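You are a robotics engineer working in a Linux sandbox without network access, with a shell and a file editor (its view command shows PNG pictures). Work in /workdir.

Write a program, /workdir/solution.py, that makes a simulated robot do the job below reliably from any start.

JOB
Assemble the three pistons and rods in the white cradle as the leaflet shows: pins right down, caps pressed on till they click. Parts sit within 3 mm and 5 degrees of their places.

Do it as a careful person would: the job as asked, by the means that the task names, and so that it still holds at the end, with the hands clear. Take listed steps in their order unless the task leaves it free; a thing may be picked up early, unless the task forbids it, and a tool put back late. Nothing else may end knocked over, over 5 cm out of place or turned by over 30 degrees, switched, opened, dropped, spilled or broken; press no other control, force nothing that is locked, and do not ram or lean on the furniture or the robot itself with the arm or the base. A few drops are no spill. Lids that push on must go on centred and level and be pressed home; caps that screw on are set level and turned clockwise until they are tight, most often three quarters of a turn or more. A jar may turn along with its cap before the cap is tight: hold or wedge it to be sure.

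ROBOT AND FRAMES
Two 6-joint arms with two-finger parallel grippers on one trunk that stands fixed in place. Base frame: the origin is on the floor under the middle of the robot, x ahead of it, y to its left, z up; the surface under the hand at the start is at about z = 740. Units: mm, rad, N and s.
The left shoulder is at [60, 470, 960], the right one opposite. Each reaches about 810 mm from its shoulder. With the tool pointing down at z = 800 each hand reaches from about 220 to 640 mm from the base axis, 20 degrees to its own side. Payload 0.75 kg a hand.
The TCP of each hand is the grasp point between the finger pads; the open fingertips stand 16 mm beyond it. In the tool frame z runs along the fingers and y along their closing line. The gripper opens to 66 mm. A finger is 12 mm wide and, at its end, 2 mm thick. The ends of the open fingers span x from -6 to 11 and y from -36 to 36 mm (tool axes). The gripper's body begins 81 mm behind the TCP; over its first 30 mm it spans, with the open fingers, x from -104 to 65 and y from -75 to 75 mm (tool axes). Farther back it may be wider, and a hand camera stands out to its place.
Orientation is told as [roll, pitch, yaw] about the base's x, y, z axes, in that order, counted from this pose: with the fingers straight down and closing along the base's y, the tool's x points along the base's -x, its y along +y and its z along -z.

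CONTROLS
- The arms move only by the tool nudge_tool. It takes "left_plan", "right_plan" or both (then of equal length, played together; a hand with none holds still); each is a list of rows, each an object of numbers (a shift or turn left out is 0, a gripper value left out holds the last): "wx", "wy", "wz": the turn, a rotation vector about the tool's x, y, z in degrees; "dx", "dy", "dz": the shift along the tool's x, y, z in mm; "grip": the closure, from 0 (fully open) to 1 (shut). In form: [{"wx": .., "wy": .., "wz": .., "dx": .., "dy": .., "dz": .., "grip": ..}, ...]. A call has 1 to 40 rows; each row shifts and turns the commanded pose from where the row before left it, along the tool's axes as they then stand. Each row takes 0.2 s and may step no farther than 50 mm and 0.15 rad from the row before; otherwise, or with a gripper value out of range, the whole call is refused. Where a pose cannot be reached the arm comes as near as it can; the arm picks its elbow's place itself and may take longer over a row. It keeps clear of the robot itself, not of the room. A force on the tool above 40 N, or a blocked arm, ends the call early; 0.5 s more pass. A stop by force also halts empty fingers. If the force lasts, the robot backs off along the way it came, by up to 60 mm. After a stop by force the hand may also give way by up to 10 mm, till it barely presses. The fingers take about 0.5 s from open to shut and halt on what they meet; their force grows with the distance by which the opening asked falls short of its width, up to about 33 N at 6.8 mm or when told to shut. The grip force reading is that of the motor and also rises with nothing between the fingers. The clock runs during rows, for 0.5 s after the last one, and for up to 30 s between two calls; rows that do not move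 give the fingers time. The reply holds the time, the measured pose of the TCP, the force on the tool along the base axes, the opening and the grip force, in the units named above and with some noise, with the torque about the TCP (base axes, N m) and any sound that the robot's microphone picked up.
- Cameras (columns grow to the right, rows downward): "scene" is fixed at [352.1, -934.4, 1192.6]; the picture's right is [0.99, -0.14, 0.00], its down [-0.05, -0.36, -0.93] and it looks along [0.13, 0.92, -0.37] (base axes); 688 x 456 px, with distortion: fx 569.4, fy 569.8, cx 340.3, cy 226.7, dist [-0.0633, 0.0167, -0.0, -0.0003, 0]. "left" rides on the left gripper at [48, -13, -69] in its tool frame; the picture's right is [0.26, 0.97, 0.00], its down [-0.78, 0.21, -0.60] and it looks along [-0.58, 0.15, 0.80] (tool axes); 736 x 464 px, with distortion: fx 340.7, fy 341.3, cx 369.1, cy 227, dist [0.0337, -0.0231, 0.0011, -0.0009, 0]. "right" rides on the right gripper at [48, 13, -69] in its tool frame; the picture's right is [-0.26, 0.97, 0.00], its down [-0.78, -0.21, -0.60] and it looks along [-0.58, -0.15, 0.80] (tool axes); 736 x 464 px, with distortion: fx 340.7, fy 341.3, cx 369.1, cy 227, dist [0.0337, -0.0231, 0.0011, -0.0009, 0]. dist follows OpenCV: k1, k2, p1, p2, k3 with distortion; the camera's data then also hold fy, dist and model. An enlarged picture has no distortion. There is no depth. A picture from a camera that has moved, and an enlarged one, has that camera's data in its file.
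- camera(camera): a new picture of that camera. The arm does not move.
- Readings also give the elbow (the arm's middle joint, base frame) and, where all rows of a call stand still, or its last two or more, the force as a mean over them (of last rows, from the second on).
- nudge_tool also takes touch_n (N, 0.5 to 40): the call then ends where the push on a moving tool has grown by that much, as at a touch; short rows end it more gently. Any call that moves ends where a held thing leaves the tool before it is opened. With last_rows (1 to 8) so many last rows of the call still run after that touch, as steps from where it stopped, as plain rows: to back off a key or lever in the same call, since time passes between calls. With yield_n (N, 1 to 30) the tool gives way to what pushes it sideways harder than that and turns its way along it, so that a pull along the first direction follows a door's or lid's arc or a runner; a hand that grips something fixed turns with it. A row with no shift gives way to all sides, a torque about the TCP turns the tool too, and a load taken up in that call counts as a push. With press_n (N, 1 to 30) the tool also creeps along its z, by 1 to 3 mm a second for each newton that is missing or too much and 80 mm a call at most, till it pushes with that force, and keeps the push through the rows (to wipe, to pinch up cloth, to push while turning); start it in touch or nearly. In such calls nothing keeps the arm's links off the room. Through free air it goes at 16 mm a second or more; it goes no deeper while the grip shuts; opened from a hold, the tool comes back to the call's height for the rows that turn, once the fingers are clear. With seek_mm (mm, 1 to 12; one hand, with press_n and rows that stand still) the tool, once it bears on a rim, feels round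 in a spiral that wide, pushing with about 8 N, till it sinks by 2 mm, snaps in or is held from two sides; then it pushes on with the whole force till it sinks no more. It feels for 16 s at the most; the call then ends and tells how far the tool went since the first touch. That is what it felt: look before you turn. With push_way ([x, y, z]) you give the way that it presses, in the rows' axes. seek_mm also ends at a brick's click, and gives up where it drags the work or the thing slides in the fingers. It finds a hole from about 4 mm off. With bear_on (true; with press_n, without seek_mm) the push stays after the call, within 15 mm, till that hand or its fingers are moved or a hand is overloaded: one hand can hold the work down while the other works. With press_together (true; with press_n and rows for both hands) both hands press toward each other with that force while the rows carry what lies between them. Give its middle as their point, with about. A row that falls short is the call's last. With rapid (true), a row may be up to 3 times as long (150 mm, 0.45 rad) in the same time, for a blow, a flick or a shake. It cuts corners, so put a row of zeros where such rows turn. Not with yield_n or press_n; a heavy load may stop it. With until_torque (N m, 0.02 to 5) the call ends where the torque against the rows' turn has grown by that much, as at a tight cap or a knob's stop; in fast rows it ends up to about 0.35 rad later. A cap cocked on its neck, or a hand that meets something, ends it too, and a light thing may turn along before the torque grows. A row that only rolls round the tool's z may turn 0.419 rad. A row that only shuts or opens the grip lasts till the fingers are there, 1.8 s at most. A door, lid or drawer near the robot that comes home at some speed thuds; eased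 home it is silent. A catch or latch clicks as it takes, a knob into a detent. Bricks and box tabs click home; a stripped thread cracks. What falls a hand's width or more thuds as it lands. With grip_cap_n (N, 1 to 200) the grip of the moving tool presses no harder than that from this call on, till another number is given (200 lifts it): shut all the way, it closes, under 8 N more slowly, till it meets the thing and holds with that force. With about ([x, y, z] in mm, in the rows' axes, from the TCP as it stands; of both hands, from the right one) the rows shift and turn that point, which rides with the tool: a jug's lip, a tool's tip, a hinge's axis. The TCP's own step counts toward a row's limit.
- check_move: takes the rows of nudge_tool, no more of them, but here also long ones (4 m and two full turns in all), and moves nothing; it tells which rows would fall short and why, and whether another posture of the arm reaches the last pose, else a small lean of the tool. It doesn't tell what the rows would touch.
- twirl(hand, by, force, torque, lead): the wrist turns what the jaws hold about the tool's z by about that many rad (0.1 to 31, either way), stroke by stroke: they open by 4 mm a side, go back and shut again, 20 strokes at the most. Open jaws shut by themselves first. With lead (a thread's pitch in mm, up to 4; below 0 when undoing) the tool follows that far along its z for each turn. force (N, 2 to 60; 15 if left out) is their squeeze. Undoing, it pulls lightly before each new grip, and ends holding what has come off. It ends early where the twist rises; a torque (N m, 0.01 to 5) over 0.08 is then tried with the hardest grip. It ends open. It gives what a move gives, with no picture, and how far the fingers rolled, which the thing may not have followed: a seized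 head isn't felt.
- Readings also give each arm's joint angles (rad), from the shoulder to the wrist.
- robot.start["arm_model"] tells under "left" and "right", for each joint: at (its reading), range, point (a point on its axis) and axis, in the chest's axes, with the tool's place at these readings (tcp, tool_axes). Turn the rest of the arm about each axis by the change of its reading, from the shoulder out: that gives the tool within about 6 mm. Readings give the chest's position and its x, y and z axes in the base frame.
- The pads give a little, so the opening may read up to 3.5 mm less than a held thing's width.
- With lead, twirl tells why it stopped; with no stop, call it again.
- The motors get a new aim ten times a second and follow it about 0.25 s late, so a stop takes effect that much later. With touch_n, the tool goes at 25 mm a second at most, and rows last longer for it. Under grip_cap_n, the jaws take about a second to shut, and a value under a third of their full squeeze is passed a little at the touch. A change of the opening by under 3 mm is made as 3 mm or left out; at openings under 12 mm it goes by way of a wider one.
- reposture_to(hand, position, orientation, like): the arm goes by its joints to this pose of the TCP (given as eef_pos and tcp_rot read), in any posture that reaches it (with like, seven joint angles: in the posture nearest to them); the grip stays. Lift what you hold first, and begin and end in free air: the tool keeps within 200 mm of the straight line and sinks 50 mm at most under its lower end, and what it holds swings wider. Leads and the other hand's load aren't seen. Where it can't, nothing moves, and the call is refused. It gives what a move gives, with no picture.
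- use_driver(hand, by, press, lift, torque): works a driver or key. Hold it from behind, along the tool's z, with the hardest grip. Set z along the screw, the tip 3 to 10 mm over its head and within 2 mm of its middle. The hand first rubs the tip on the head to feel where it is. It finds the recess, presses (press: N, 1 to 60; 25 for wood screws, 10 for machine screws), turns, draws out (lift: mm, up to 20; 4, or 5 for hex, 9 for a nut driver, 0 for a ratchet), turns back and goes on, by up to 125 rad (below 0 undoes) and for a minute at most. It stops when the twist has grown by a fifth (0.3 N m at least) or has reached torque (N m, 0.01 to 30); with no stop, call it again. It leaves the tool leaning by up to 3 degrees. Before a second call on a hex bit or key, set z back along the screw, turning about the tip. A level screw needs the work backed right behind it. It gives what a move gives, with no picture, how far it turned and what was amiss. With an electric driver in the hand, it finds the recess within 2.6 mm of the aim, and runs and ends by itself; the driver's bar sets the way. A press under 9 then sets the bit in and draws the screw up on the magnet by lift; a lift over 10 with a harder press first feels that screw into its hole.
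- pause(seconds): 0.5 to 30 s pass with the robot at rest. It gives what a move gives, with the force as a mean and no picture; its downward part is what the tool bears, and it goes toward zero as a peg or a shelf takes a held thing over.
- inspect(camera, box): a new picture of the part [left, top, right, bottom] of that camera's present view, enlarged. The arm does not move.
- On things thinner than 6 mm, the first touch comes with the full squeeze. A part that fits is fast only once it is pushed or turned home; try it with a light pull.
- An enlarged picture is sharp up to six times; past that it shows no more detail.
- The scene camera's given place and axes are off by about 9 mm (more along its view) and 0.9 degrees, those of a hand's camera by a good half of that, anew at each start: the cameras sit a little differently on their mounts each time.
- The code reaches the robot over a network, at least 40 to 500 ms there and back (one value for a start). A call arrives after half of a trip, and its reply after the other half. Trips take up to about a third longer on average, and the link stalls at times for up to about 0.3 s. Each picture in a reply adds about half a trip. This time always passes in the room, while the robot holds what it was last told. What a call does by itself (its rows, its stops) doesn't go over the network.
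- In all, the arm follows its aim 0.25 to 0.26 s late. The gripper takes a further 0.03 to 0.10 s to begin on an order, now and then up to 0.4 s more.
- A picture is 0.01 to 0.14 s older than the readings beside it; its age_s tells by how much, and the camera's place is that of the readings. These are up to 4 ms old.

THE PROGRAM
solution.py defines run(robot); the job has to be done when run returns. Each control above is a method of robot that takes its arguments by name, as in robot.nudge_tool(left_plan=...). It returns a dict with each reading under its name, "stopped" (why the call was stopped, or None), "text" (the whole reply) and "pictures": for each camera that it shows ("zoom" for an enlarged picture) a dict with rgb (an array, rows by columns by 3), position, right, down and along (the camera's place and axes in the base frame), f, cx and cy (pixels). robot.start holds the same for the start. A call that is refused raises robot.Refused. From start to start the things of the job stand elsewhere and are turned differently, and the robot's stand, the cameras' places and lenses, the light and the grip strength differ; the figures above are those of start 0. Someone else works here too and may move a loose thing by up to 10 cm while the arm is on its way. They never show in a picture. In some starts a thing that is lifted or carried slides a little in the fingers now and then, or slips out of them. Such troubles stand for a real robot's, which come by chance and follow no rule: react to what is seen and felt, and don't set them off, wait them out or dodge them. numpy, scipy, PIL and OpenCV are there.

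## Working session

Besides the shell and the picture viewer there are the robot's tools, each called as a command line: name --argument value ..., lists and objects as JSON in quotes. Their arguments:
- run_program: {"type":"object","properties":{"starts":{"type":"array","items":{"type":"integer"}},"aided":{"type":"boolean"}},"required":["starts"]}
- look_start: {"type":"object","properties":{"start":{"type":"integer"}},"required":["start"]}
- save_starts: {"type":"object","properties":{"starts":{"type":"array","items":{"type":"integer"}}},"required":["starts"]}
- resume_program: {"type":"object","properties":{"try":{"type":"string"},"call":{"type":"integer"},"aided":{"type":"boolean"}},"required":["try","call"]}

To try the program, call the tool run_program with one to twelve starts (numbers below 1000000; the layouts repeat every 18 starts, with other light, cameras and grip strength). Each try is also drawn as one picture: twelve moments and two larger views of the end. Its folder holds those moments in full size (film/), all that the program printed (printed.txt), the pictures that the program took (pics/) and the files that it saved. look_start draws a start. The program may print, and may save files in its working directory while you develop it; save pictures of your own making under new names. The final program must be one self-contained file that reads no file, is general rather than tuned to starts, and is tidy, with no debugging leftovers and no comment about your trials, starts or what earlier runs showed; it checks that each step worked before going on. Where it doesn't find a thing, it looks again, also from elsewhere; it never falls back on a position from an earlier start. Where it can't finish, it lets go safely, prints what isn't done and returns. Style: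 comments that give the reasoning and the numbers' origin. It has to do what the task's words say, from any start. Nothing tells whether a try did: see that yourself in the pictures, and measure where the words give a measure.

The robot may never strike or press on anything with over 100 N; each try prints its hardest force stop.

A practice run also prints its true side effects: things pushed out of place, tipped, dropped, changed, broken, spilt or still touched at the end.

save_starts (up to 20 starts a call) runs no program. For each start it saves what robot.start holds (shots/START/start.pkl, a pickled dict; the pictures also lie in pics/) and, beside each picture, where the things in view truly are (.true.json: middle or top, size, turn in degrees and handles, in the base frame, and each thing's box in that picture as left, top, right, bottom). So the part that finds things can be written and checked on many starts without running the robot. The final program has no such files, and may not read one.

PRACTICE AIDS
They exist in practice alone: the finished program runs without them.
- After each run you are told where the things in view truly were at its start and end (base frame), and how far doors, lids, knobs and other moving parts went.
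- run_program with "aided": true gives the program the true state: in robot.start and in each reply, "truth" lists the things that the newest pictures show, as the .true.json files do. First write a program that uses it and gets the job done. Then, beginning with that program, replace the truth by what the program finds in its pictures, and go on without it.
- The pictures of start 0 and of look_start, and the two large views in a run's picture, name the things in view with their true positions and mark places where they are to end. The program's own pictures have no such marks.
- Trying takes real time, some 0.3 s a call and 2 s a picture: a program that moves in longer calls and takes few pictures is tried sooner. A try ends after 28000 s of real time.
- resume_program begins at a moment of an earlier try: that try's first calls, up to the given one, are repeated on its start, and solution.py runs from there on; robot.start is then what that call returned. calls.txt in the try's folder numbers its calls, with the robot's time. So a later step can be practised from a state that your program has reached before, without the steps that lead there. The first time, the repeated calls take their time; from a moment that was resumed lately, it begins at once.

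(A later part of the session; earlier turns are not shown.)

View /tmp/m.png

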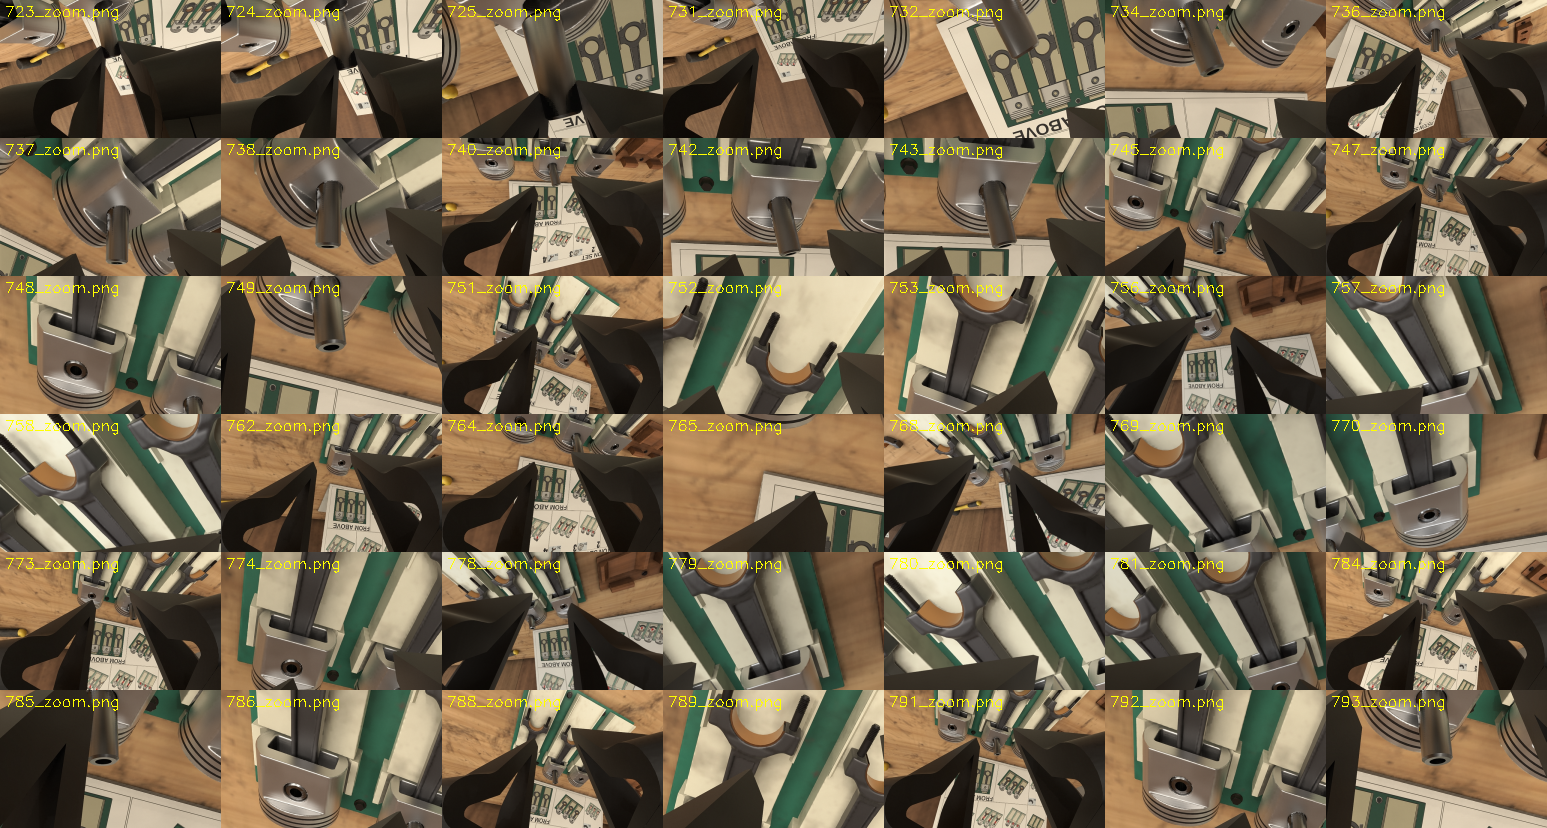

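```bash
cd /workdir; md5sum solution.py final_v6.py; wc -l sol/*; cat sol/c_models.py; cat sol/f_cell.py
```

```text
c0e5a3e84c0f815206bb0df56581e739  solution.py
c0e5a3e84c0f815206bb0df56581e739  final_v6.py
   162 sol/a_geometry.py
   128 sol/b_shapes.py
   106 sol/c_models.py
   249 sol/d_vision.py
   273 sol/e_arm.py
   235 sol/f_cell.py
   109 sol/g_kinds.py
   294 sol/h_eyes.py
   188 sol/i_hands.py
   434 sol/j_job.py
    14 sol/z_run.py
  2192 total
# ----------------------------------------------------------------------------------------------------------- the things
# All sizes are in mm and were measured in enlarged pictures, by fitting these shapes to them.
# Cradle axes: x along the lanes, 0 where they end at the seats; y = 0 on the middle lane; z = 0 on the table.

PITCH = 90.0        # from lane to lane
LANE = 28.06        # height of a lane's top
AXIS = 37.7         # height of a seated piston's axis
FLAT = 19.8         # from the piston's axis to its flats
POCKET = 9.55       # from the piston's axis to the floor and the roof of the pocket that takes the rod's eye
BORE = 22.0         # from the piston's skirt end to its pin hole
HALF = 8.3          # half the thickness of rod and cap
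SPAN = 105.3        # from the rod's split face to its eye


def seat(foot, stuff):
    """The trough and the end stop that hold a piston, as they stand on the cradle."""
    half = [(36, foot), (36, 28.4), (30.8, 28.4), (21.4, 17.5)]
    return [prism(half + [(-y, z) for y, z in half[::-1]], 0, 0.3, 33, stuff),
            prism([(53.2, foot), (62.8, foot), (62.8, 31.4), (56, 31.4), (53.2, 26)], 1, -20, 20, stuff)]


def bolt(x, y, z):
    """A head on a plate at the height z. Were it not known, it could pass for the end of a pin."""
    return lathe([(6, z), (5, z + 4)], 2, BLACK, (x, y), 12)


def cradle_model():
    """A bolted green plate with three lanes. Each has low lips that guide rod and cap, and ends in a seat."""
    lip = prism([(28.46, LANE - 1), (32, LANE - 1), (32, LANE + 3.4), (30.4, LANE + 3.4), (28.46, LANE + 0.5)],
                0, -163.2, -55.5, WHITE)
    lane = [box(-163.2, 0, -32, 32, 7, LANE, WHITE)] + paired([lip]) + seat(7, WHITE)
    bolts = [bolt(x, 45, 7) for x in (-153.2, 55.9)]
    plate = box(-168.4, 67.2, -134.8, 134.8, 0, 7, GREEN)
    return Model([plate] + lane + paired(moved(lane, (0, PITCH, 0)) + bolts))


def piston_model():
    """x along the axis, from the skirt end to the crown; z up the pin hole, from the clip that stops the pin."""
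    wide = np.sqrt(29 ** 2 - FLAT ** 2)
    corners = np.array([(0, -wide), (34.6, -wide), (34.6, wide), (0, wide)]) - (BORE, 0)
    a = np.sort(np.r_[np.linspace(-np.pi, np.pi, 24, endpoint=False) + 0.01, np.arctan2(corners[:, 1], corners[:, 0])])
    way = np.c_[np.cos(a), np.sin(a)]
    rim = way * (np.where(way > 0, corners[2], corners[0]) / way).min(1, keepdims=True) + (BORE, 0)
    hole = way * 8.1 + (BORE, 0)
    wall = loft([laid(rim, 2, POCKET), laid(rim, 2, FLAT), laid(hole, 2, FLAT), laid(hole, 2, POCKET)], SHINY, True)
    end = np.degrees(np.arcsin(FLAT / 29))
    cheek = prism(np.r_[arc(29, -end, end, 9), [(21, FLAT), (21, -FLAT)]], 0, 0, 34.6, SHINY)
    bands = [34.6] + [37.55 + 4.78 * i + w for i in range(3) for w in (0, 1.4)] + [51.7]
    crown = lathe([(29, x) for x in bands], 0, [SHINY, BLACK] * 3 + [SHINY])
    clip = lathe([(8.1, -FLAT + 0.3), (8.1, -18), (6, -18), (6, -FLAT + 0.3)], 2, IRON, (BORE, 0), 16, True)
    return Model(paired([wall], 2) + paired([cheek]) + [crown, clip])


def half_bearing(boss):
    """Half of the big end with its shell; x from the split face into the metal."""
    end = np.degrees(np.arcsin(boss / 23.5))
    iron = np.r_[[(27.25, 0), (27.25, boss)], arc(23.5, end, 180 - end, 11), [(-27.25, boss), (-27.25, 0)],
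                 arc(16.7, 180, 0, 15)]
    shell = np.r_[arc(16.7, 0, 180, 15), arc(15.5, 180, 0, 15)]
    return [prism(iron[:, ::-1], 2, -8.1, 8.1, IRON), prism(shell[:, ::-1], 2, -HALF, HALF, COPPER)]


def rod_model():
    """x from the split face to the eye."""
    shank = prism([(19, -10.1), (SPAN - 10, -7.2), (SPAN - 10, 7.2), (19, 10.1)], 2, -5.4, 5.4, IRON)
    eye = lathe([(11.6, -8), (11.6, 8), (8.2, 8), (8.2, -8)], 2, IRON, (SPAN, 0), 24, True)
    stud = lathe([(1.8, -21.1), (2.8, -19.9), (2.8, 1)], 0, IRON, (21.65, 0), 12)
    return Model(half_bearing(13.4) + [shank, eye] + paired([stud]))


def finger_solids(opening):
    """Tool axes. The fingers toe in by 5.6 degrees, so that only their ends are the opening apart."""
    side = np.array([(-0.7, 15.6), (9.1, 15.6), (18, -27.3), (20.1, -37.8), (27.6, -45.6), (30.5, -52), (28, -59),
                     (20, -63), (-20, -63), (-26, -55), (-21.9, -43.9)])
    inner, outer = laid(side, 1, 0.098 * (15.6 - side[:, 1])), laid(side, 1, 2.2 + 0.416 * (15.6 - side[:, 1]))
    outer[:, 1] = np.minimum(outer[:, 1], 25)
    return paired(moved([loft([inner, outer], FINGER), box(-22, 20, 7, 24, -81, -62, FINGER)], (0, opening / 2, 0)))


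def hand_model(side, opening):
    """Fingers, rail, motor, the plate on the back, and the camera on its stalk."""
    camera = prism([(65.5, -79.5), (56.5, -67.3), (44.3, -76.5), (53.5, -88.7)], 1, -10, 10, FINGER)
    hand = Model(finger_solids(opening) + moved([camera, box(0, 55, -5, 5, -95, -85, FINGER)], (0, -14 * side, 0))
                 + [box(-30, 24, -75, 75, -111, -81, FINGER), box(-45, 35, -35, 35, -210, -111, FINGER),
                    prism([(-30, -111), (-58, -85), (-111, -85), (-111, -124), (-30, -150)], 1, -30, 30, FINGER)])
    # Away from the fingers' ends, a skin point every 12 mm is enough, as nothing on the table is thinner.
    cells = np.where(hand.skin[:, 2:] > -20, hand.skin, 12 * np.round(hand.skin / 12))
    hand.skin = hand.skin[np.unique(cells, axis=0, return_index=True)[1]]
    return hand


CRADLE, PISTON, ROD = cradle_model(), piston_model(), rod_model()
CAP = Model(moved(half_bearing(13.1), flip=(-1, 1, 1)))     # x = 0 on the split face, the metal behind it
PIN = Model([lathe([(4, -19), (6.3, -19), (7.5, -17.8), (7.5, 17.8), (6.3, 19), (4, 19)], 2,
                   [SHINY] * 5 + [BLACK], n=24, hollow=True)])
# A piston's or pin's share of its rack, in the part's own axes.
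PISTON_RACK = Model(moved(seat(5, BROWN) + [box(-6, 68, -45, 45, -2, 5, BROWN)] + paired([bolt(55.9, 45, 5)]),
                          (0, 0, -AXIS)))
PIN_RACK = Model([box(-15, 15, -24, 24, -19, -5, BROWN), box(-15, 15, -40, 40, -23, -19, BROWN)]
                 + paired([bolt(0, 32, -19)]))
# The robot's trunk, with the 25 mm that the arms keep from it.
TRUNK = Body(Model([box(-150, 195, -600, 600, 0, 860, FINGER)]), np.eye(4))
# The leaflet leans back at about 50 degrees, just behind the cradle.
LEAFLET, LEAFLET_PLACE = Model([box(0, 350, -260, 260, -4, 0, WHITE)]), pose(ry(-0.9), (80, -10, 0))


# -------------------------------------------------------------------------------------------------------- the workplace

CAMERA_SPREAD = spread(1.2, 0.005)      # of a calibrated hand camera's pose, from the residuals of calibrations


def green_patch(shot):
    """Where on the table the largest patch of green lies, which is the cradle's plate; None if there is none."""
    view = shot.views[0]
    mask = (likeness(view.blurred(1), GREEN) > 0.5).astype(np.uint8)
    mask = cv2.morphologyEx(mask, cv2.MORPH_OPEN, np.ones((3, 3)))
    v, u = np.nonzero(mask)
    if len(u) < 300:
        return None
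    P = on_plane(shot, view, np.c_[u, v], TABLE + 7)
    # The leaflet's drawings are green too, but seem to lie farther off than any place that an arm can reach.
    P = P[P[:, 0] < 720]
    return (np.percentile(P, 3, axis=0) + np.percentile(P, 97, axis=0)) / 2 if len(P) > 300 else None


def on_plane(shot, view, uv, height):
    """Where the rays through these pixels come down to a height."""
    rays = view.rays(uv) @ shot.pose[:3, :3].T
    return shot.pose[:3, 3] + rays * ((height - shot.pose[2, 3]) / np.minimum(rays[:, 2], -1e-3))[:, None]


class Cell:
    """The robot and what is known of the things round it."""

    def __init__(self, robot):
        self.robot, self.reading, self.heard = robot, robot.start, ""
        self.cradle = self.leaflet = None
        self.racks, self.parts = [], []
        self.falls = []     # places where something may have been hit by a falling part
        self.searches = 0   # how often the whole table had to be searched again
        self.arms = [Arm(self, name) for name in SIDE]

    def call(self, control, **arguments):
        try:
            reply = getattr(self.robot, control)(**arguments)
        except self.robot.Refused as refusal:
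            raise Trouble(f"{control} was refused: {refusal}")
        if "left_eef_pos" in reply:
            self.reading = reply
        self.heard += "".join(line for line in reply["text"].splitlines() if line.startswith("heard"))
        return reply

    def other(self, arm):
        return self.arms[1 - self.arms.index(arm)]

    def nearer(self, place):
        return self.arms[int(place[1] < 0)]

    def things(self, but=None):
        return [b for b in (self.cradle, self.leaflet, TRUNK, *self.racks, *self.parts) if b and b is not but]

    def scene(self, arm):
        """What may show in a hand's pictures and is modelled well enough to say what it hides."""
        return [self.cradle, *self.parts, *self.racks, self.other(arm).body()]

    def place_cradle(self, T):
        self.cradle = self.cradle or Body(CRADLE, T)
        self.cradle.pose = T
        self.leaflet = Body(LEAFLET, T @ LEAFLET_PLACE)

    # ---------------------------------------------------------------------------------------------------- keeping clear

    def clearance(self, poses, points, bodies, most=25.0):
        """The least distance to the table and to some bodies, up to most, of points at a pose or at each of many."""
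        P = points @ np.swapaxes(poses[..., :3, :3], -1, -2) + poses[..., None, :3, 3]
        least, lo, hi = np.minimum(most, P[..., 2] - TABLE), P.reshape(-1, 3).min(0), P.reshape(-1, 3).max(0)
        for body in bodies:
            skin = apply(body.pose, body.model.skin)
            first, last = skin.min(0) - most - 3, skin.max(0) + most + 3
            if (first < hi).all() and (last > lo).all():
                near = P[..., 2] < last[2]
                for axis in (0, 1):
                    near &= (P[..., axis] > first[axis]) & (P[..., axis] < last[axis])
                least[near] = np.minimum(least[near], body.distance(P[near], most))
        return least.min(-1)

    def swept(self, arm, path, bodies):
        """The clearance of hand and load at each joint vector of a path."""
        points = arm.hand()[1].skin
        if arm.load:
            points = np.r_[points, apply(arm.hold, arm.load.model.skin)]
        return self.clearance(np.array([forward(arm.side, q) for q in path]), points, bodies)

    def routes(self, arm, goal):
        """Ways to a pose: up, across and down again, from the lowest to the highest."""
        for height in (0, 70, 100, 130, 170, 220):
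            A, B = (shift(z=max(0, TABLE + height - T[2, 3])) @ T for T in (arm.tool, goal))
            if min(arm.ease(A), arm.ease(B)) < min(0.15, arm.ease(arm.tool), arm.ease(goal)) - 0.01:
                continue
            qa, qb = backward(arm.side, A), backward(arm.side, B)
            across = np.linspace(qa, qb, int(np.abs(qb - qa).max() / 0.03) + 2)
            yield arm.line(arm.tool, A) + list(across[1:]) + arm.line(B, goal)

    def cross(self, arm, goal):
        """Takes a hand to a pose by the lowest way that keeps 18 mm clear, which is twice what the tool strays."""
        things, ways = self.things(but=arm.load), []
        for path in self.routes(arm, goal):
            room = self.swept(arm, path, things)
            # Near both ends the way only has to lead away from whatever is close there.
            rise = 2.0 * np.arange(len(path))
            lack = (np.minimum(18, np.minimum(room[0] + rise, room[-1] + rise[::-1]) - 2) - room).max()
            if room.min() > min(room[0], room[-1], 8) - 2:
                ways.append((lack + 0.5 * len(ways), path))
            if lack <= 0:
                break
        if not ways:
            raise Trouble(f"no free way for the {arm.name} hand")
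        arm.follow(min(ways, key=lambda w: w[0])[1], 25 if arm.load else 36)

    def park(self, arm):
        """Hand up and out to its own side."""
        goal = pose(lean(-0.3 * arm.side, 0), (340, 400 * arm.side, 960))
        if np.linalg.norm(arm.tool[:3, 3] - goal[:3, 3]) > 30:
            self.cross(arm, goal)

    def travel(self, arm, goal):
        """Only one arm works at a time, so that the two can't meet."""
        self.park(self.other(arm))
        self.cross(arm, goal)

    def face(self, arm, target, turn=0.0, tilt=0.15, away=260):
        """Turns a hand's camera on a place, from as near to the wanted stand as the arm reaches with ease."""
        way, azimuth = rz(arm.bearing(target))[:, 0], arm.bearing(target) - turn * arm.side
        things = self.things(but=arm.load)
        changes = itertools.product(range(0, 200, 15), (0, -0.1, 0.1, -0.2, 0.2, 0.35), (0, 30, 60))
        for back, more, up in sorted(changes, key=lambda c: c[0] + 250 * abs(c[1]) + c[2]):
            goal = shift(*(0, 0, up) - back * way) @ arm.sight(target, azimuth, tilt + more, away)
            if arm.ease(goal) > 0.3 and self.swept(arm, [backward(arm.side, goal)], things)[0] > 20:
                return self.travel(arm, goal)
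        raise Trouble(f"the {arm.name} camera has no view of a place")

    # ------------------------------------------------------------------------------------------------------ calibration

    def fit_mount(self, arm, shot):
        """The camera's true place on the hand, from the fingers in its picture, and the inverse of its covariance.

        It is off by about 5 mm and half a degree; the search goes to more than twice that.
        """
        fingers = Body(Model(finger_solids(arm.opening)[::2]), np.eye(4))
        camera, fits = Shot(arm.mount, shot.views, (PIN, shift(z=-100))), []
        guesses = [shift(*by) for by in itertools.product(range(-12, 13, 4), repeat=3)]
        for T in search(camera, fingers.model, guesses, 2, keep=8):
            camera.pose = inv(T) @ arm.mount
            for reach in (3.0, 1.5):
                fit = Fit(camera, {camera: spread(5, 0.004)}, [fingers], [fingers], reach)
            fits.append((fit.share[fingers], camera.pose, fit.doubt[camera]))
        share, arm.mount, doubt = max(fits, key=lambda f: f[0])
        NOTE('mount', share, arm.mount[:3, 3])
        # The fingers' model is true at their ends, but may be turned about these by half a degree.
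        about = adjoint(inv(arm.mount) @ shift(*TIP)) * spread(0.3, 0.01)
        return arm.mount, np.linalg.inv(doubt + about @ about.T)

    def find_cradle(self, arm):
        """The first sight of the cradle, while the camera's pose is still off by degrees."""
        for y, z in ((20, 960), (120, 1000), (-100, 1000)):
            self.travel(arm, pose(lean(-0.2 * arm.side, 0.1), (400, y * arm.side, z)))
            shot = arm.shoot()
            patch = green_patch(shot)
            if patch is None:
                continue
            guesses = [pose(rz(yaw), (*patch[:2], TABLE)) @ shift(50) for yaw in np.arange(-0.4, 0.41, 0.04)]
            fits = []
            for T in search(shot, CRADLE, guesses, 70):
                body = Body(CRADLE, T)
                fits.append((Fit(shot, {body: spread(30, 0.1)}, [], [body], 8.0).share[body], body.pose))
            share, T = max(fits, key=lambda f: f[0], default=(0, None))
            if share > 0.5:
                return shot, T
        raise Trouble("the cradle is not to be seen")

    def calibrate(self):
        """Finds each arm's joint offsets and camera mount, and the cradle, from views of the cradle."""
        sights, mounts = [], {}
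        for arm in self.arms:
            arm.take_up()
        for arm in self.arms:
            shot, seen = self.find_cradle(arm)
            if self.cradle is None:
                self.place_cradle(pose(rz(heading(seen)), (*seen[:2, 3], TABLE)))
            mounts[arm] = self.fit_mount(arm, shot)
            shot.pose = self.cradle.pose @ inv(seen) @ shot.pose
            # Azimuth beside the bearing, tilt, distance and point of aim: the postures of the work, and some more.
            views = [None, (0, 0.1, 240, -90, 0), (0.1, 0.6, 200, -30, 45), (-0.7, 0.7, 190, -20, 60),
                     (-0.7, 0.3, 170, -70, 80), (0, 0.75, 180, 0, 10), (0.6, 0.4, 220, -80, 30),
                     (0, 0.35, 160, -120, 0), (-0.5, 0.9, 230, 0, 90), (-0.3, 0.1, 250, -100, 110)]
            for view in views:
                if view:
                    turn, tilt, away, x, y = view
                    self.face(arm, apply(self.cradle.pose, (x, y * arm.side, LANE)), turn, tilt, away)
                    shot = arm.shoot()
                shot.pose = self.cradle.pose @ inv(search(shot, CRADLE, [self.cradle.pose], 15)[0]) @ shot.pose
                fit = Fit(shot, {shot: spread(20, 0.05)}, [self.cradle], [self.cradle], 5.0)
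                if fit.share[self.cradle] > 0.45:
                    sights.append((arm, arm.read_joints(), inv(self.cradle.pose) @ shot.pose,
                                   np.linalg.inv(fit.doubt[shot] + np.diag(spread(0.3, 0.0015) ** 2))))
                    self.solve(sights, mounts)
            if sum(s[0] is arm for s in sights) < 5:
                raise Trouble(f"the {arm.name} arm could not be calibrated")

    def solve(self, sights, mounts):
        """Least squares over all sights so far: for the cradle, which stands level, and each arm's offsets and mount.

        The tool is 2 to 6 degrees from where it is read, most of which falls to the three joints of the wrist.
        """
        def add(columns, J, info, error):
            H[np.ix_(columns, columns)] += J.T @ info @ J
            b[columns] -= J.T @ info @ error

        level = pose(rz(heading(self.cradle.pose)), (*self.cradle.pose[:2, 3], TABLE))
        on_table = np.diag(spread((50, 50, 1), (1e-4, 1e-4, 0.1)) ** -2)
        for _ in range(4):
            H, b = np.zeros((30, 30)), np.zeros(30)
            add(np.r_[:6], np.eye(6), on_table, gap(level, self.cradle.pose))
            for arm, first in zip(self.arms, (6, 18)):
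                add(np.r_[first:first + 6], np.eye(6), np.diag(spread(0.025, 0.06) ** -2), arm.offset)
                mount, info = mounts.get(arm, (arm.mount, np.eye(6)))
                add(np.r_[first + 6:first + 12], np.eye(6), info, gap(mount, arm.mount))
                for _, q, seen, info in (s for s in sights if s[0] is arm):
                    camera = forward(arm.side, q + arm.offset) @ arm.mount
                    J = np.kron(np.eye(2), camera[:3, :3].T) @ jacobian(arm.side, q + arm.offset, camera[:3, 3])
                    error = gap(self.cradle.pose @ seen, camera)
                    # A sight that disagrees with the rest counts for less.
                    doubted = info / (1 + error @ info @ error / 30 * (len(sights) > 4))
                    add(np.r_[:6, first:first + 12], np.c_[-adjoint(inv(seen)), J, np.eye(6)], doubted, error)
            x = np.linalg.solve(H, b)
            self.place_cradle(self.cradle.pose @ twist(x[:6]))
            for arm, first in zip(self.arms, (6, 18)):
                arm.offset = arm.offset + x[first:first + 6]
                arm.mount = arm.mount @ twist(x[first + 6:first + 12])
```

```bash
cd /workdir; cat sol/j_job.py
```

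```text
# -------------------------------------------------------------------------------------------------------------- the job

EYE = np.array([SPAN, 0, 0])     # in a rod's axes


class Job(Hands):
    """The four ways of joining, the checks on them, and their order. The lanes are 1, 0 and -1 from left to right."""

    def member(self, kind, lane):
        return next(p for p in self.parts if p.kind is kind and p.lane == lane)

    def home(self, kind, lane):
        """Where a part is to end. Each goes by the one before it, since these have some play in the cradle."""
        T = self.lane(lane) @ kind.home
        if kind is CAPS:
            rod = inv(T) @ self.member(RODS, lane).pose
            return T @ pose(rz(heading(rod)), (*rod[:2, 3], 0))
        if kind is not PISTONS:
            bore = apply(inv(T) @ self.member(PISTONS, lane).pose, (BORE, 0, 0))
            T = T @ shift(*(bore - EYE * (kind is RODS))[:2])
        return T

    def error(self, part, lane):
        """The twist from a part's home to where it is; for a rod, that of its eye."""
        point = shift(*EYE * (part.kind is RODS))
        home = self.home(part.kind, lane) @ point
        errors = [gap(home, part.pose @ turn @ point) for turn in part.kind.turns]
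        return min(errors, key=lambda x: np.linalg.norm(x[3:]))

    def aside(self, part, lane):
        """How far from a lane's middle a part is; a rod or cap, at its split face."""
        return abs((inv(self.lane(lane)) @ part.pose)[1, 3])

    def sits(self, part, lane):
        """Well within the job's 3 mm and 5 degrees; a rod's eye also within what the pin's chamfer takes up."""
        x = self.error(part, lane) * spread(1, (1, 1, part.kind is not PINS))
        if part.kind is RODS:       # the crown stops its eye 1 mm past its place, so a little more is the look's error
            x[0] -= np.clip(x[0] - 1, 0, 1)
        if self.aside(part, lane) > 2.8:
            return False
        NOTE('sits', part.kind.name, lane, x * DEG)
        return (np.linalg.norm(x[:2]) < (1.9 if part.kind is RODS else 2.5) and abs(x[2]) < 2
                and np.linalg.norm(x[3:]) < 0.06 and not part.unsure and (part.clicked or part.kind is not CAPS))

    def engaged(self, part, lane):
        """Whether a part is so far in the one before it that it can't be lifted off, or has no need to be."""
        x = self.error(part, lane)
        lo, hi = {PISTONS: ((-30, -6, 1), (6, 6, 16)), RODS: ((-45, -14, -10), (15, 14, 8)),
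                  PINS: ((-4, -4, -5), (4, 4, 34)), CAPS: ((-19, -12, -10), (5, 12, 14))}[part.kind]
        inside = ((x[:3] > lo) & (x[:3] < hi)).all() and np.linalg.norm(x[3:] * (1, 0.6, 0.8)) < 0.25
        return part.clicked or inside and not part.unsure

    # ---------------------------------------------------------------------------------------------------------- pistons

    def seat_piston(self, arm, lane):
        """The piston has 1.5 mm of room between the lane's end and the stop, so it goes down along the stop."""
        piston = arm.load
        at = shift(z=-12) @ self.bring(arm, lambda: shift(z=12) @ self.home(PISTONS, lane), 22)()
        against, centre = at @ shift(0.4), apply(arm.hold, PISTONS.centre)
        # 12.5 mm over the seat the skirt is still above the lane, and the crown is already before the stop.
        arm.descend(shift(z=12.5) @ against @ inv(arm.hold), centre)
        NOTE('over', gap(at, piston.pose) * DEG)
        # At the middle seat the shoulder may come to its limit; the piston then slides down the rest by itself.
        height = next((z for z in range(-1, 12) if arm.ease(shift(z=z) @ against @ inv(arm.hold)) > 0.2), 12)
        arm.creep(shift(z=height) @ against @ inv(arm.hold), centre, 1.2, 8.0)
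        NOTE('down', height, gap(at, piston.pose) * DEG)
        self.let_go(arm)
        self.look_piston(arm, piston, lane)

    def push_piston(self, piston, lane):
        """Seats a piston whose skirt has stayed on the lane, or in the air.

        The crown drops off the trough 2 mm before the skirt leaves the lane, and a level push would then tip the
        piston on to its crown. So the shut fingers push with their slanting ends on the pocket's lower edge, which
        also holds it down, and they keep to its height till it is in, lest they slide off.
        """
        def edge():
            return apply(inv(self.lane(lane)) @ piston.pose, (0, 0, -POCKET))

        def tool(place):
            return pose(R, apply(self.lane(lane), place) - R @ TIP)

        arm, R = self.pointer(piston, *apply(self.lane(lane), [edge(), (3, 0, LANE + 6)]))
        self.travel(arm, stand_off(tool(edge())))
        if not self.look(arm, piston, spread(2, 0.04), 3.0, guesses=[self.home(PISTONS, lane)]):
            return self.lose(piston)
        if self.sits(piston, lane):
            return
        arm.open_to(0)
        with contextlib.suppress(Trouble):      # where the robot ends the push by itself, the piston may still be in
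            arm.descend(tool(edge() + (0.7, 0, 0.7)), within=1.2, give=5.0)
            arm.creep(tool((3, 0, LANE + FLAT - POCKET)), within=1.2, give=(10, 12, 5))
            arm.creep(shift(z=tool((2, 0, LANE + 5))[2, 3] - arm.tool[2, 3]) @ arm.tool, within=1.2, give=7.0)
        arm.glide(shift(-12, 0, 3) @ arm.tool)
        arm.glide(stand_off(arm.tool), 15)
        arm.open_to(66)
        self.look_piston(arm, piston, lane)

    def look_piston(self, arm, piston, lane):
        """It may be in its seat, where it was let go, or tipped forward over the trough's far edge."""
        held, piston.pose = piston.pose, self.home(PISTONS, lane)
        perched = [piston.pose @ shift(32, 0, up - FLAT) @ pose(ry(tilt)) @ shift(-33, 0, FLAT)
                   for tilt in (0, 0.15, 0.3) for up in (2, 9)]
        if not self.look(arm, piston, spread(2, 0.05), 3.0, guesses=[held, *perched]):
            self.lose(piston)

    def pointer(self, part, first, last):
        """The arm and the tool's axes for taking the shut fingers' corner from one place to another, as nearly in
        line with the lanes as the arm reaches with ease."""
        best, bodies = (-np.inf, None, None), self.things(but=part)
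        for arm, turn, tilt in itertools.product(self.arms, np.arange(0, 0.8, 0.1), np.arange(0.5, 0.95, 0.05)):
            R = lean(heading(self.cradle.pose) - turn * arm.side, tilt)
            A, B = (pose(R, place - R @ CORNER) for place in (first, last))
            ease, skin = min(arm.ease(A), arm.ease(B), 0.7), arm.hand(0)[1].skin
            marks = ease - 0.5 * turn - 0.3 * abs(tilt - 0.8) + first[1] * arm.side / 2000
            if ease > 0.22 and marks > best[0] and self.clearance(B, skin[skin[:, 2] < -20], bodies) > 4:
                best = marks, arm, R
        if best[1] is None:
            raise Trouble("no hand can push there")
        NOTE('pointer', best[0], best[1].name, pp(pose(best[2] @ DOWN)))
        return best[1:]

    # ---------------------------------------------------------------------------------------------------- rods and caps

    def lay(self, arm, lane, back):
        """Lowers the load between a lane's lips, which are 3.4 mm high, some way back from its place."""
        at = self.bring(arm, lambda: self.lane(lane) @ arm.load.kind.home @ shift(-back), 26)()
        self.lower(arm, at, 0, 4)

    def skimming(self, arm, at):
        """The tool pose that holds the load at a pose on a lane, barely clear of it."""
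        return shift(z=0.4) @ min(at @ arm.load.kind.turns, key=lambda T: distance(T, arm.load.pose)) @ inv(arm.hold)

    def slide(self, arm, at, point=(0, 0, 0), within=0.8, bear=4.0):
        """Slides the load along its lane, whose lips leave 1.2 mm on either side: 11 mrad over a rod's length."""
        arm.creep(self.skimming(arm, at), apply(arm.hold, point), within, (12, 12, bear), 0.007)

    def look_flat(self, arm, part, beside):
        """Measures a rod or cap that has been left on a lane. A low view tells little of how far along it is."""
        held, T = part.pose, inv(self.cradle.pose) @ part.pose
        part.pose = self.cradle.pose @ pose(rz(heading(T)) @ FLIP[int(T[2, 2] < 0)], (*T[:2, 3], LANE + HALF))
        if arm.slant(part.pose) > 0.8:
            self.face(arm, part.middle, 0, 0.1, 190)
        if not self.look(arm, part, lying(part.pose, 1.5, 0.25, 0.003, 0.02), 2.5, [beside], [held]):
            self.lose(part)

    def lay_rod(self, arm, lane):
        """42 mm back, the eye is 8 mm clear of the piston's skirt."""
        self.lay(arm, lane, 42)
        self.slide_rod(arm, lane)

    def slide_rod(self, arm, lane):
        """Never back, as the shoulder's play would lift the eye. 1 mm past its place the eye meets the crown."""
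        rod, piston = arm.load, self.member(PISTONS, lane)
        if self.error(rod, lane)[0] < -14:
            self.slide(arm, self.home(RODS, lane) @ shift(-11), EYE, 1.5)
        self.check_hold(arm, beside=[piston])
        NOTE('rod0', self.error(rod, lane) * DEG)
        # The pocket now sets the eye's height; bearing down would only make the big end bind on the lane.
        self.slide(arm, self.home(RODS, lane) @ shift(0.1), EYE, bear=0.5)
        NOTE('rod', self.error(rod, lane) * DEG)
        self.let_go(arm)
        self.look_flat(arm, rod, piston)

    def lay_cap(self, arm, lane):
        """Slides the cap most of the way on the studs, which it meets 22 mm from its place."""
        cap, rod = arm.load, self.member(RODS, lane)
        self.lay(arm, lane, 40)
        self.slide(arm, self.home(CAPS, lane) @ shift(-31), within=1.5)
        self.check_hold(arm, beside=[rod])
        self.heard = ""
        self.slide(arm, self.home(CAPS, lane) @ shift(-6), within=1.2)
        NOTE('cap', self.error(cap, lane) * DEG)
        self.let_go(arm)
        self.look_flat(arm, cap, rod)

    def press_cap(self, cap, lane):
        """Pushes on the cap's round back with the fingers' ends, 20 mm apart so that they can't slip off sideways.

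        The push goes through rod, pin and piston into the cradle's stop. That is 12 mm lower, so from 20 N on a level
        push would lift the rod over the lips; it slopes down by enough to outweigh this and the joints' friction.
        The arm whose shoulder is nearer to the lane's line has the shorter lever for it.
        """
        def clicked():
            cap.clicked |= "snap" in self.heard or "click" in self.heard
            return cap.clicked

        def behind(x):
            home = self.home(CAPS, lane)
            R = lean(heading(home), 0.8)
            return pose(R, apply(home, (x - 21.2, 0, 1.5)) - R @ CORNER)

        rod = self.member(RODS, lane)
        arm = min(self.arms, key=lambda a: abs(apply(inv(self.lane(lane)), shoulder(a.side))[1]))
        self.travel(arm, stand_off(behind(-10)))
        if not self.look(arm, cap, ASKEW if cap.askew else lying(cap.pose, 1.5, 0.25, 0.01, 0.02), 3.0, [rod]):
            return self.lose(cap)
        arm.open_to(20)
        with contextlib.suppress(Trouble):      # where the robot ends the push by itself, the cap may still be home
            arm.descend(behind(self.error(cap, lane)[0] - 5), CORNER, 1.5)
            arm.creep(behind(-1), CORNER, 1.5, (6, 6, 3), 0.015)        # it slides freely but for the last millimetre
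            arm.press(unit(self.home(CAPS, lane)[:3, 0] - (0, 0, 0.32)), CORNER, 44, clicked)
        arm.glide(stand_off(shift(-5) @ arm.tool), 15)
        arm.open_to(66)
        if clicked():
            cap.pose = self.home(CAPS, lane)
        self.look_flat(arm, cap, rod)

    def swing_back(self, cap, lane):
        """Tells whether a push has swung rod and cap about the pin and on to a lip, and if so leads them back."""
        if self.aside(cap, lane) <= 2.8 or self.aside(cap, lane) > 35 or not -19 < self.error(cap, lane)[0] < 8:
            return False
        rod, piston, home = self.member(RODS, lane), self.member(PISTONS, lane), self.home(RODS, lane)
        swung = home @ pose(rz(-(inv(home) @ cap.pose)[1, 3] / SPAN), EYE) @ shift(*-EYE)
        self.face(self.nearer(rod.middle), rod.middle, 0, 0.2, 190)
        self.look(self.nearer(rod.middle), rod, lying(rod.pose, 2, 1, 0.03, 0.03), 3.0, [piston], [swung])
        if self.aside(rod, lane) < 2:
            return False
        _, arm, grasp, _ = self.plan(rod, self.goals(RODS, lane), [])
        self.grip(arm, rod, grasp)
        riding = inv(rod.pose) @ cap.pose
        arm.glide(self.skimming(arm, self.home(RODS, lane)), 5)
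        self.slide(arm, self.home(RODS, lane))
        self.let_go(arm)
        cap.pose = rod.pose @ riding
        self.look_flat(arm, cap, rod)
        return True

    # ------------------------------------------------------------------------------------------------------------- pins

    def insert_pin(self, arm, lane):
        """The fingers lead the pin through the piston's wall and into the rod's eye; it slides down the rest."""
        pin, piston = arm.load, self.member(PISTONS, lane)
        site = self.bring(arm, lambda: shift(z=18) @ self.home(PINS, lane), 40, [piston])
        foot = np.array([0, 0, -19 * np.sign(site()[2, 2])])

        def left(depth=0):
            return apply(piston.pose, (BORE, 0, FLAT - depth)) - apply(arm.tool @ arm.hold, foot)

        for _ in range(4):
            arm.descend(shift(*arm.axes @ (-4.5, 0, 25)) @ site() @ inv(arm.hold), apply(arm.hold, foot), 1.5)
            self.check_hold(arm, beside=[piston])
            NOTE('pin', left() @ arm.axes, pp(pin.pose))
            arm.creep(shift(*left() + arm.axes @ (-3, 0, 1.5)) @ arm.tool, apply(arm.hold, foot), 1.0)
            if self.feel_in(arm, left):
                arm.creep(shift(*left(21)) @ arm.tool, apply(arm.hold, foot), 1.5, 9.0)
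                NOTE('pin', left() @ arm.axes, pp(pin.pose))
                if left()[2] > 5:
                    self.let_go(arm)
                    return self.look_pin(arm, pin, lane)
            arm.glide(shift(z=20) @ arm.tool)
            self.check_hold(arm, 3.0, [piston])
        raise Trouble("the pin did not go into its hole")

    def feel_in(self, arm, left):
        """Sets the pin's foot down short of the hole and slides it outward, bearing lightly, till it sinks.

        Its chamfer takes up 1.5 mm, which is no more than the arm strays in two steps; sliding, it can't pass the hole.
        """
        free = arm.ahead[2]
        for _ in range(12):
            out, side, up = left() @ arm.axes
            if up > 3 or out < -2.5:
                break
            bearing = arm.ahead[2] < free - 4
            step = np.array([0.8 * (out > 0.5 or bearing), 0.7 * side * (abs(side) > 1.1), -2.0 * (not bearing)])
            arm.step(step)
            NOTE('  feel', step, left() @ arm.axes, arm.ahead, (arm.aim - arm.read_joints()) * 1000)
        return left()[2] > 3

    def find_bore(self, arm, pin, lane, turn):
        """Tells whether the pin is in its hole, and sees how far it stands out; with no turn, from where the hand is.

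        From 40 degrees aside or more, its bore is a disc at least e times darker than the rim, and nothing else there
        comes near a fifth of that. With 0.6 mm of play in a wall of 10 mm, a pin that stands out may lean by 0.12 rad.
        """
        piston, known = self.member(PISTONS, lane), pin.pose
        if turn is not None:
            pin.pose = shift(z=27) @ self.home(PINS, lane)      # the hand keeps clear of the most that it may stand out
            self.face(arm, apply(piston.pose, (BORE, 0, FLAT)), turn, 0.6, 180)
        pin.pose = self.home(PINS, lane)
        if arm.slant(pin.pose @ shift(z=19)) > 0.7 and self.look(arm, piston, lying(piston.pose, *SEATED), 2.5):
            top = self.home(PINS, lane) @ shift(z=19)
            shot = arm.shoot((apply(top, (0, 0, 12)), 80))
            across = unit(np.cross((inv(top) @ shot.pose)[:3, 3], (0, 0, 1)))
            places = [top @ shift(*across * side * (0.5 + 0.12 * max(z, 0)) + (0, 0, z))
                      for z in np.arange(-3, 32, 0.5) for side in np.linspace(-1, 1, 13)]
            contrasts = [np.percentile((shot.tone(T, 5) - shot.tone(T, 3)).mean(1), 20) for T in places]
            NOTE('bore', max(contrasts), gap(top, places[np.argmax(contrasts)])[:3], arm.slant(top))
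            if max(contrasts) > 0.5:
                pin.pose, pin.askew = places[np.argmax(contrasts)] @ shift(z=-19), False
                return True
        pin.pose = known
        return False

    def look_pin(self, arm, pin, lane):
        if not any(self.find_bore(arm, pin, lane, turn) for turn in (None, 0)):
            self.lose(pin)

    def lose(self, part):
        """A pin that is gone may be in its hole, where the search among loose things would not find it."""
        if part.kind is PINS:
            lane = self.to_do()[0][1]
            if any(self.find_bore(self.nearer(self.lane(lane)[:3, 3]), part, lane, turn) for turn in (0.5, -0.2)):
                return
        super().lose(part)

    def press_pin(self, pin, lane):
        """Pushes a pin that has stuck down with a corner of the shut fingers. If it then still stands on the rod's
        eye, 27 mm out, the rod is shifted under it."""
        top, corner = pin.middle + (0, 0, 19), np.array([7.5, 0, 15.6])
        depth = top[2] - self.home(PINS, lane)[2, 3] - 19
        pin.presses += 1
        if depth > 20 and pin.presses % 2 == 0:
            self.advance(self.member(RODS, lane), lane)
            return self.look_pin(self.nearer(top), pin, lane)
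        ways = [(arm, pose(R, top - R @ corner)) for arm in self.arms
                for R in (lean(arm.bearing(top), tilt) for tilt in np.arange(0.3, 1.1, 0.05))]
        arm, goal = max(ways, key=lambda w: min(w[0].ease(shift(z=-depth) @ w[1]), 0.35) - 0.1 * w[1][2, 2])
        self.travel(arm, shift(z=30) @ goal)
        arm.open_to(0)
        arm.descend(shift(z=1) @ goal, corner, 1.5)
        arm.creep(shift(z=-depth) @ goal, corner, 1.5, 6.0)
        arm.press(np.array([0, 0, -1.0]), corner, 28, lambda: apply(arm.tool, corner)[2] < top[2] - depth + 0.5)
        arm.glide(stand_off(arm.tool))
        arm.open_to(50)
        self.look_pin(arm, pin, lane)

    # ----------------------------------------------------------------------------------------------------- all together

    def goals(self, kind, lane):
        """Poses in which the fingers may leave a part in its lane, and what speaks against each."""
        home = self.home(kind, lane)
        if kind is PISTONS:
            return ([(shift(z=drop) @ home, drop / 40) for drop in (0, 4, 8)]
                    + [(home @ shift(-short, 0, LANE + FLAT - AXIS), 0.1 + short / 150) for short in (12, 20, 28)])
        return [(shift(z=18 * (kind is PINS)) @ home, 0)]

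    def advance(self, part, lane):
        """One step that brings a part nearer to its place."""
        kind, goals, engaged = part.kind, self.goals(part.kind, lane), self.engaged(part, lane)
        if engaged and kind is not RODS:
            return {PISTONS: self.push_piston, PINS: self.press_pin, CAPS: self.press_cap}[kind](part, lane)
        if part.unsure:     # to where one of its holes looks up
            goals = [(T @ pose(R), 0) for T in self.stops(part) for R in FLIP]
        worth, arm, grasp, goal = self.plan(part, goals, [] if engaged else self.stops(part))
        if worth < 0.06 and not engaged:
            worth, arm, grasp, goal = self.plan(part, goals, self.stops(part) + self.stops(part, True))
        if worth <= 0:
            self.lose(part)     # it may lie otherwise than it seemed to
            raise Trouble(f"no hand can take the {kind.name} where it lies")
        NOTE('plan', kind.name, lane, round(worth, 2), arm.name, desc(grasp[0]), pp(inv(self.cradle.pose) @ goal))
        self.grip(arm, part, grasp)
        if engaged or self.engaged(part, lane):     # the look from close by may be the first to show it
            return self.slide_rod(arm, lane) if kind is RODS else self.let_go(arm)
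        self.lift(arm)
        if any(goal is T for T, _ in goals) and np.linalg.norm((goal - self.home(kind, lane))[:2, 3]) < 8:
            {PISTONS: self.seat_piston, RODS: self.lay_rod, PINS: self.insert_pin, CAPS: self.lay_cap}[kind](arm, lane)
        else:
            self.set_down(arm, goal)

    def check(self, part):
        """Looks again at a piston or rod that was seen to sit; if it no longer does, it counts as loose."""
        lane, arm = part.lane, self.nearer(part.middle)
        self.face(arm, part.middle, 0, 0.2, 190)
        if part.kind is RODS:
            self.look_flat(arm, part, self.member(PISTONS, lane))
        else:
            self.look_piston(arm, part, lane)
        if not self.sits(part, lane):
            part.lane = None

    def to_do(self):
        """In the leaflet's order. The middle piston goes first, as it needs most room for the hand; after that the
        middle lane comes last, as its near end is where parts change hands."""
        return [(kind, lane) for kind in KINDS for lane in ((0, 1, -1) if kind is PISTONS else (1, -1, 0))
                if not any(p.kind is kind and p.lane == lane for p in self.parts)]

    def recover(self):
        """After trouble: empties the hands, finds all parts, and checks those that a falling one may have hit."""
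        for arm in self.arms:
            self.free_hand(arm)
        if self.missing():
            self.searches += 1
            self.comb(self.cradle.middle, self.searches)
        if self.missing():
            raise Trouble(f"a {self.missing()[0].name} is not to be found")
        falls, self.falls = self.falls, []
        for lane in (-1, 0, 1):
            # Only the last part in a lane can be knocked out of its place, and a pin or a clicked cap not even then.
            last = max((p for p in self.parts if p.lane == lane), key=lambda p: KINDS.index(p.kind), default=None)
            if last and last.kind in (PISTONS, RODS):
                if any(last.distance((*place[:2], last.middle[2])) < 45 for place in falls):
                    self.check(last)

    def work(self):
        """One step of the job: either the next part is seen to sit, or it is brought nearer to its place."""
        kind, lane = self.to_do()[0]
        home = apply(self.home(kind, lane), kind.model.middle)
        # A part that has been brought to the lane or to the middle of the table comes before all that lie to the sides.
        part = min((p for p in self.parts if p.kind is kind and p.lane is None),
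                   key=lambda p: min(np.linalg.norm((p.middle - (home[0], 0.4 * home[1], 0)) * (0.3, 1, 0)),
                                     3 * np.linalg.norm(p.middle - home) - 100))
        if part.unsure and abs(part.pose[2, 2]) > 0.4:
            self.find_clip(part)
        if self.sits(part, lane):
            part.lane, part.place = lane, inv(self.cradle.pose) @ part.pose
            checkpoint(self, f'{kind.name}{lane}')
        elif part in self.parts and not (kind is CAPS and self.swing_back(part, lane)):
            self.advance(part, lane)

    def assemble(self):
        """Where all goes well, a part takes up to four steps and the job 20 minutes; a fallen piston may take eight
        steps more. It gives up at about five times the usual."""
        steps, last = collections.Counter(), "it does not come to sit"
        while self.to_do():
            steps[self.to_do()[0]] += 1
            if max(steps.values()) > 20 or self.reading["t"] > 90 * 60:
                raise Trouble(f"gave up on a {self.to_do()[0][0].name}: {last}")
            try:
                self.recover()
                self.work()
            except Trouble as trouble:
                last = trouble
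                NOTE('TROUBLE', trouble)

    def withdraw(self):
        """Puts down whatever is still held, and takes both hands clear of the work."""
        for arm in self.arms:
            with contextlib.suppress(Trouble):
                self.free_hand(arm)
        for arm in sorted(self.arms, key=lambda a: abs(a.tool[1, 3])):
            with contextlib.suppress(Trouble):
                self.park(arm)
```

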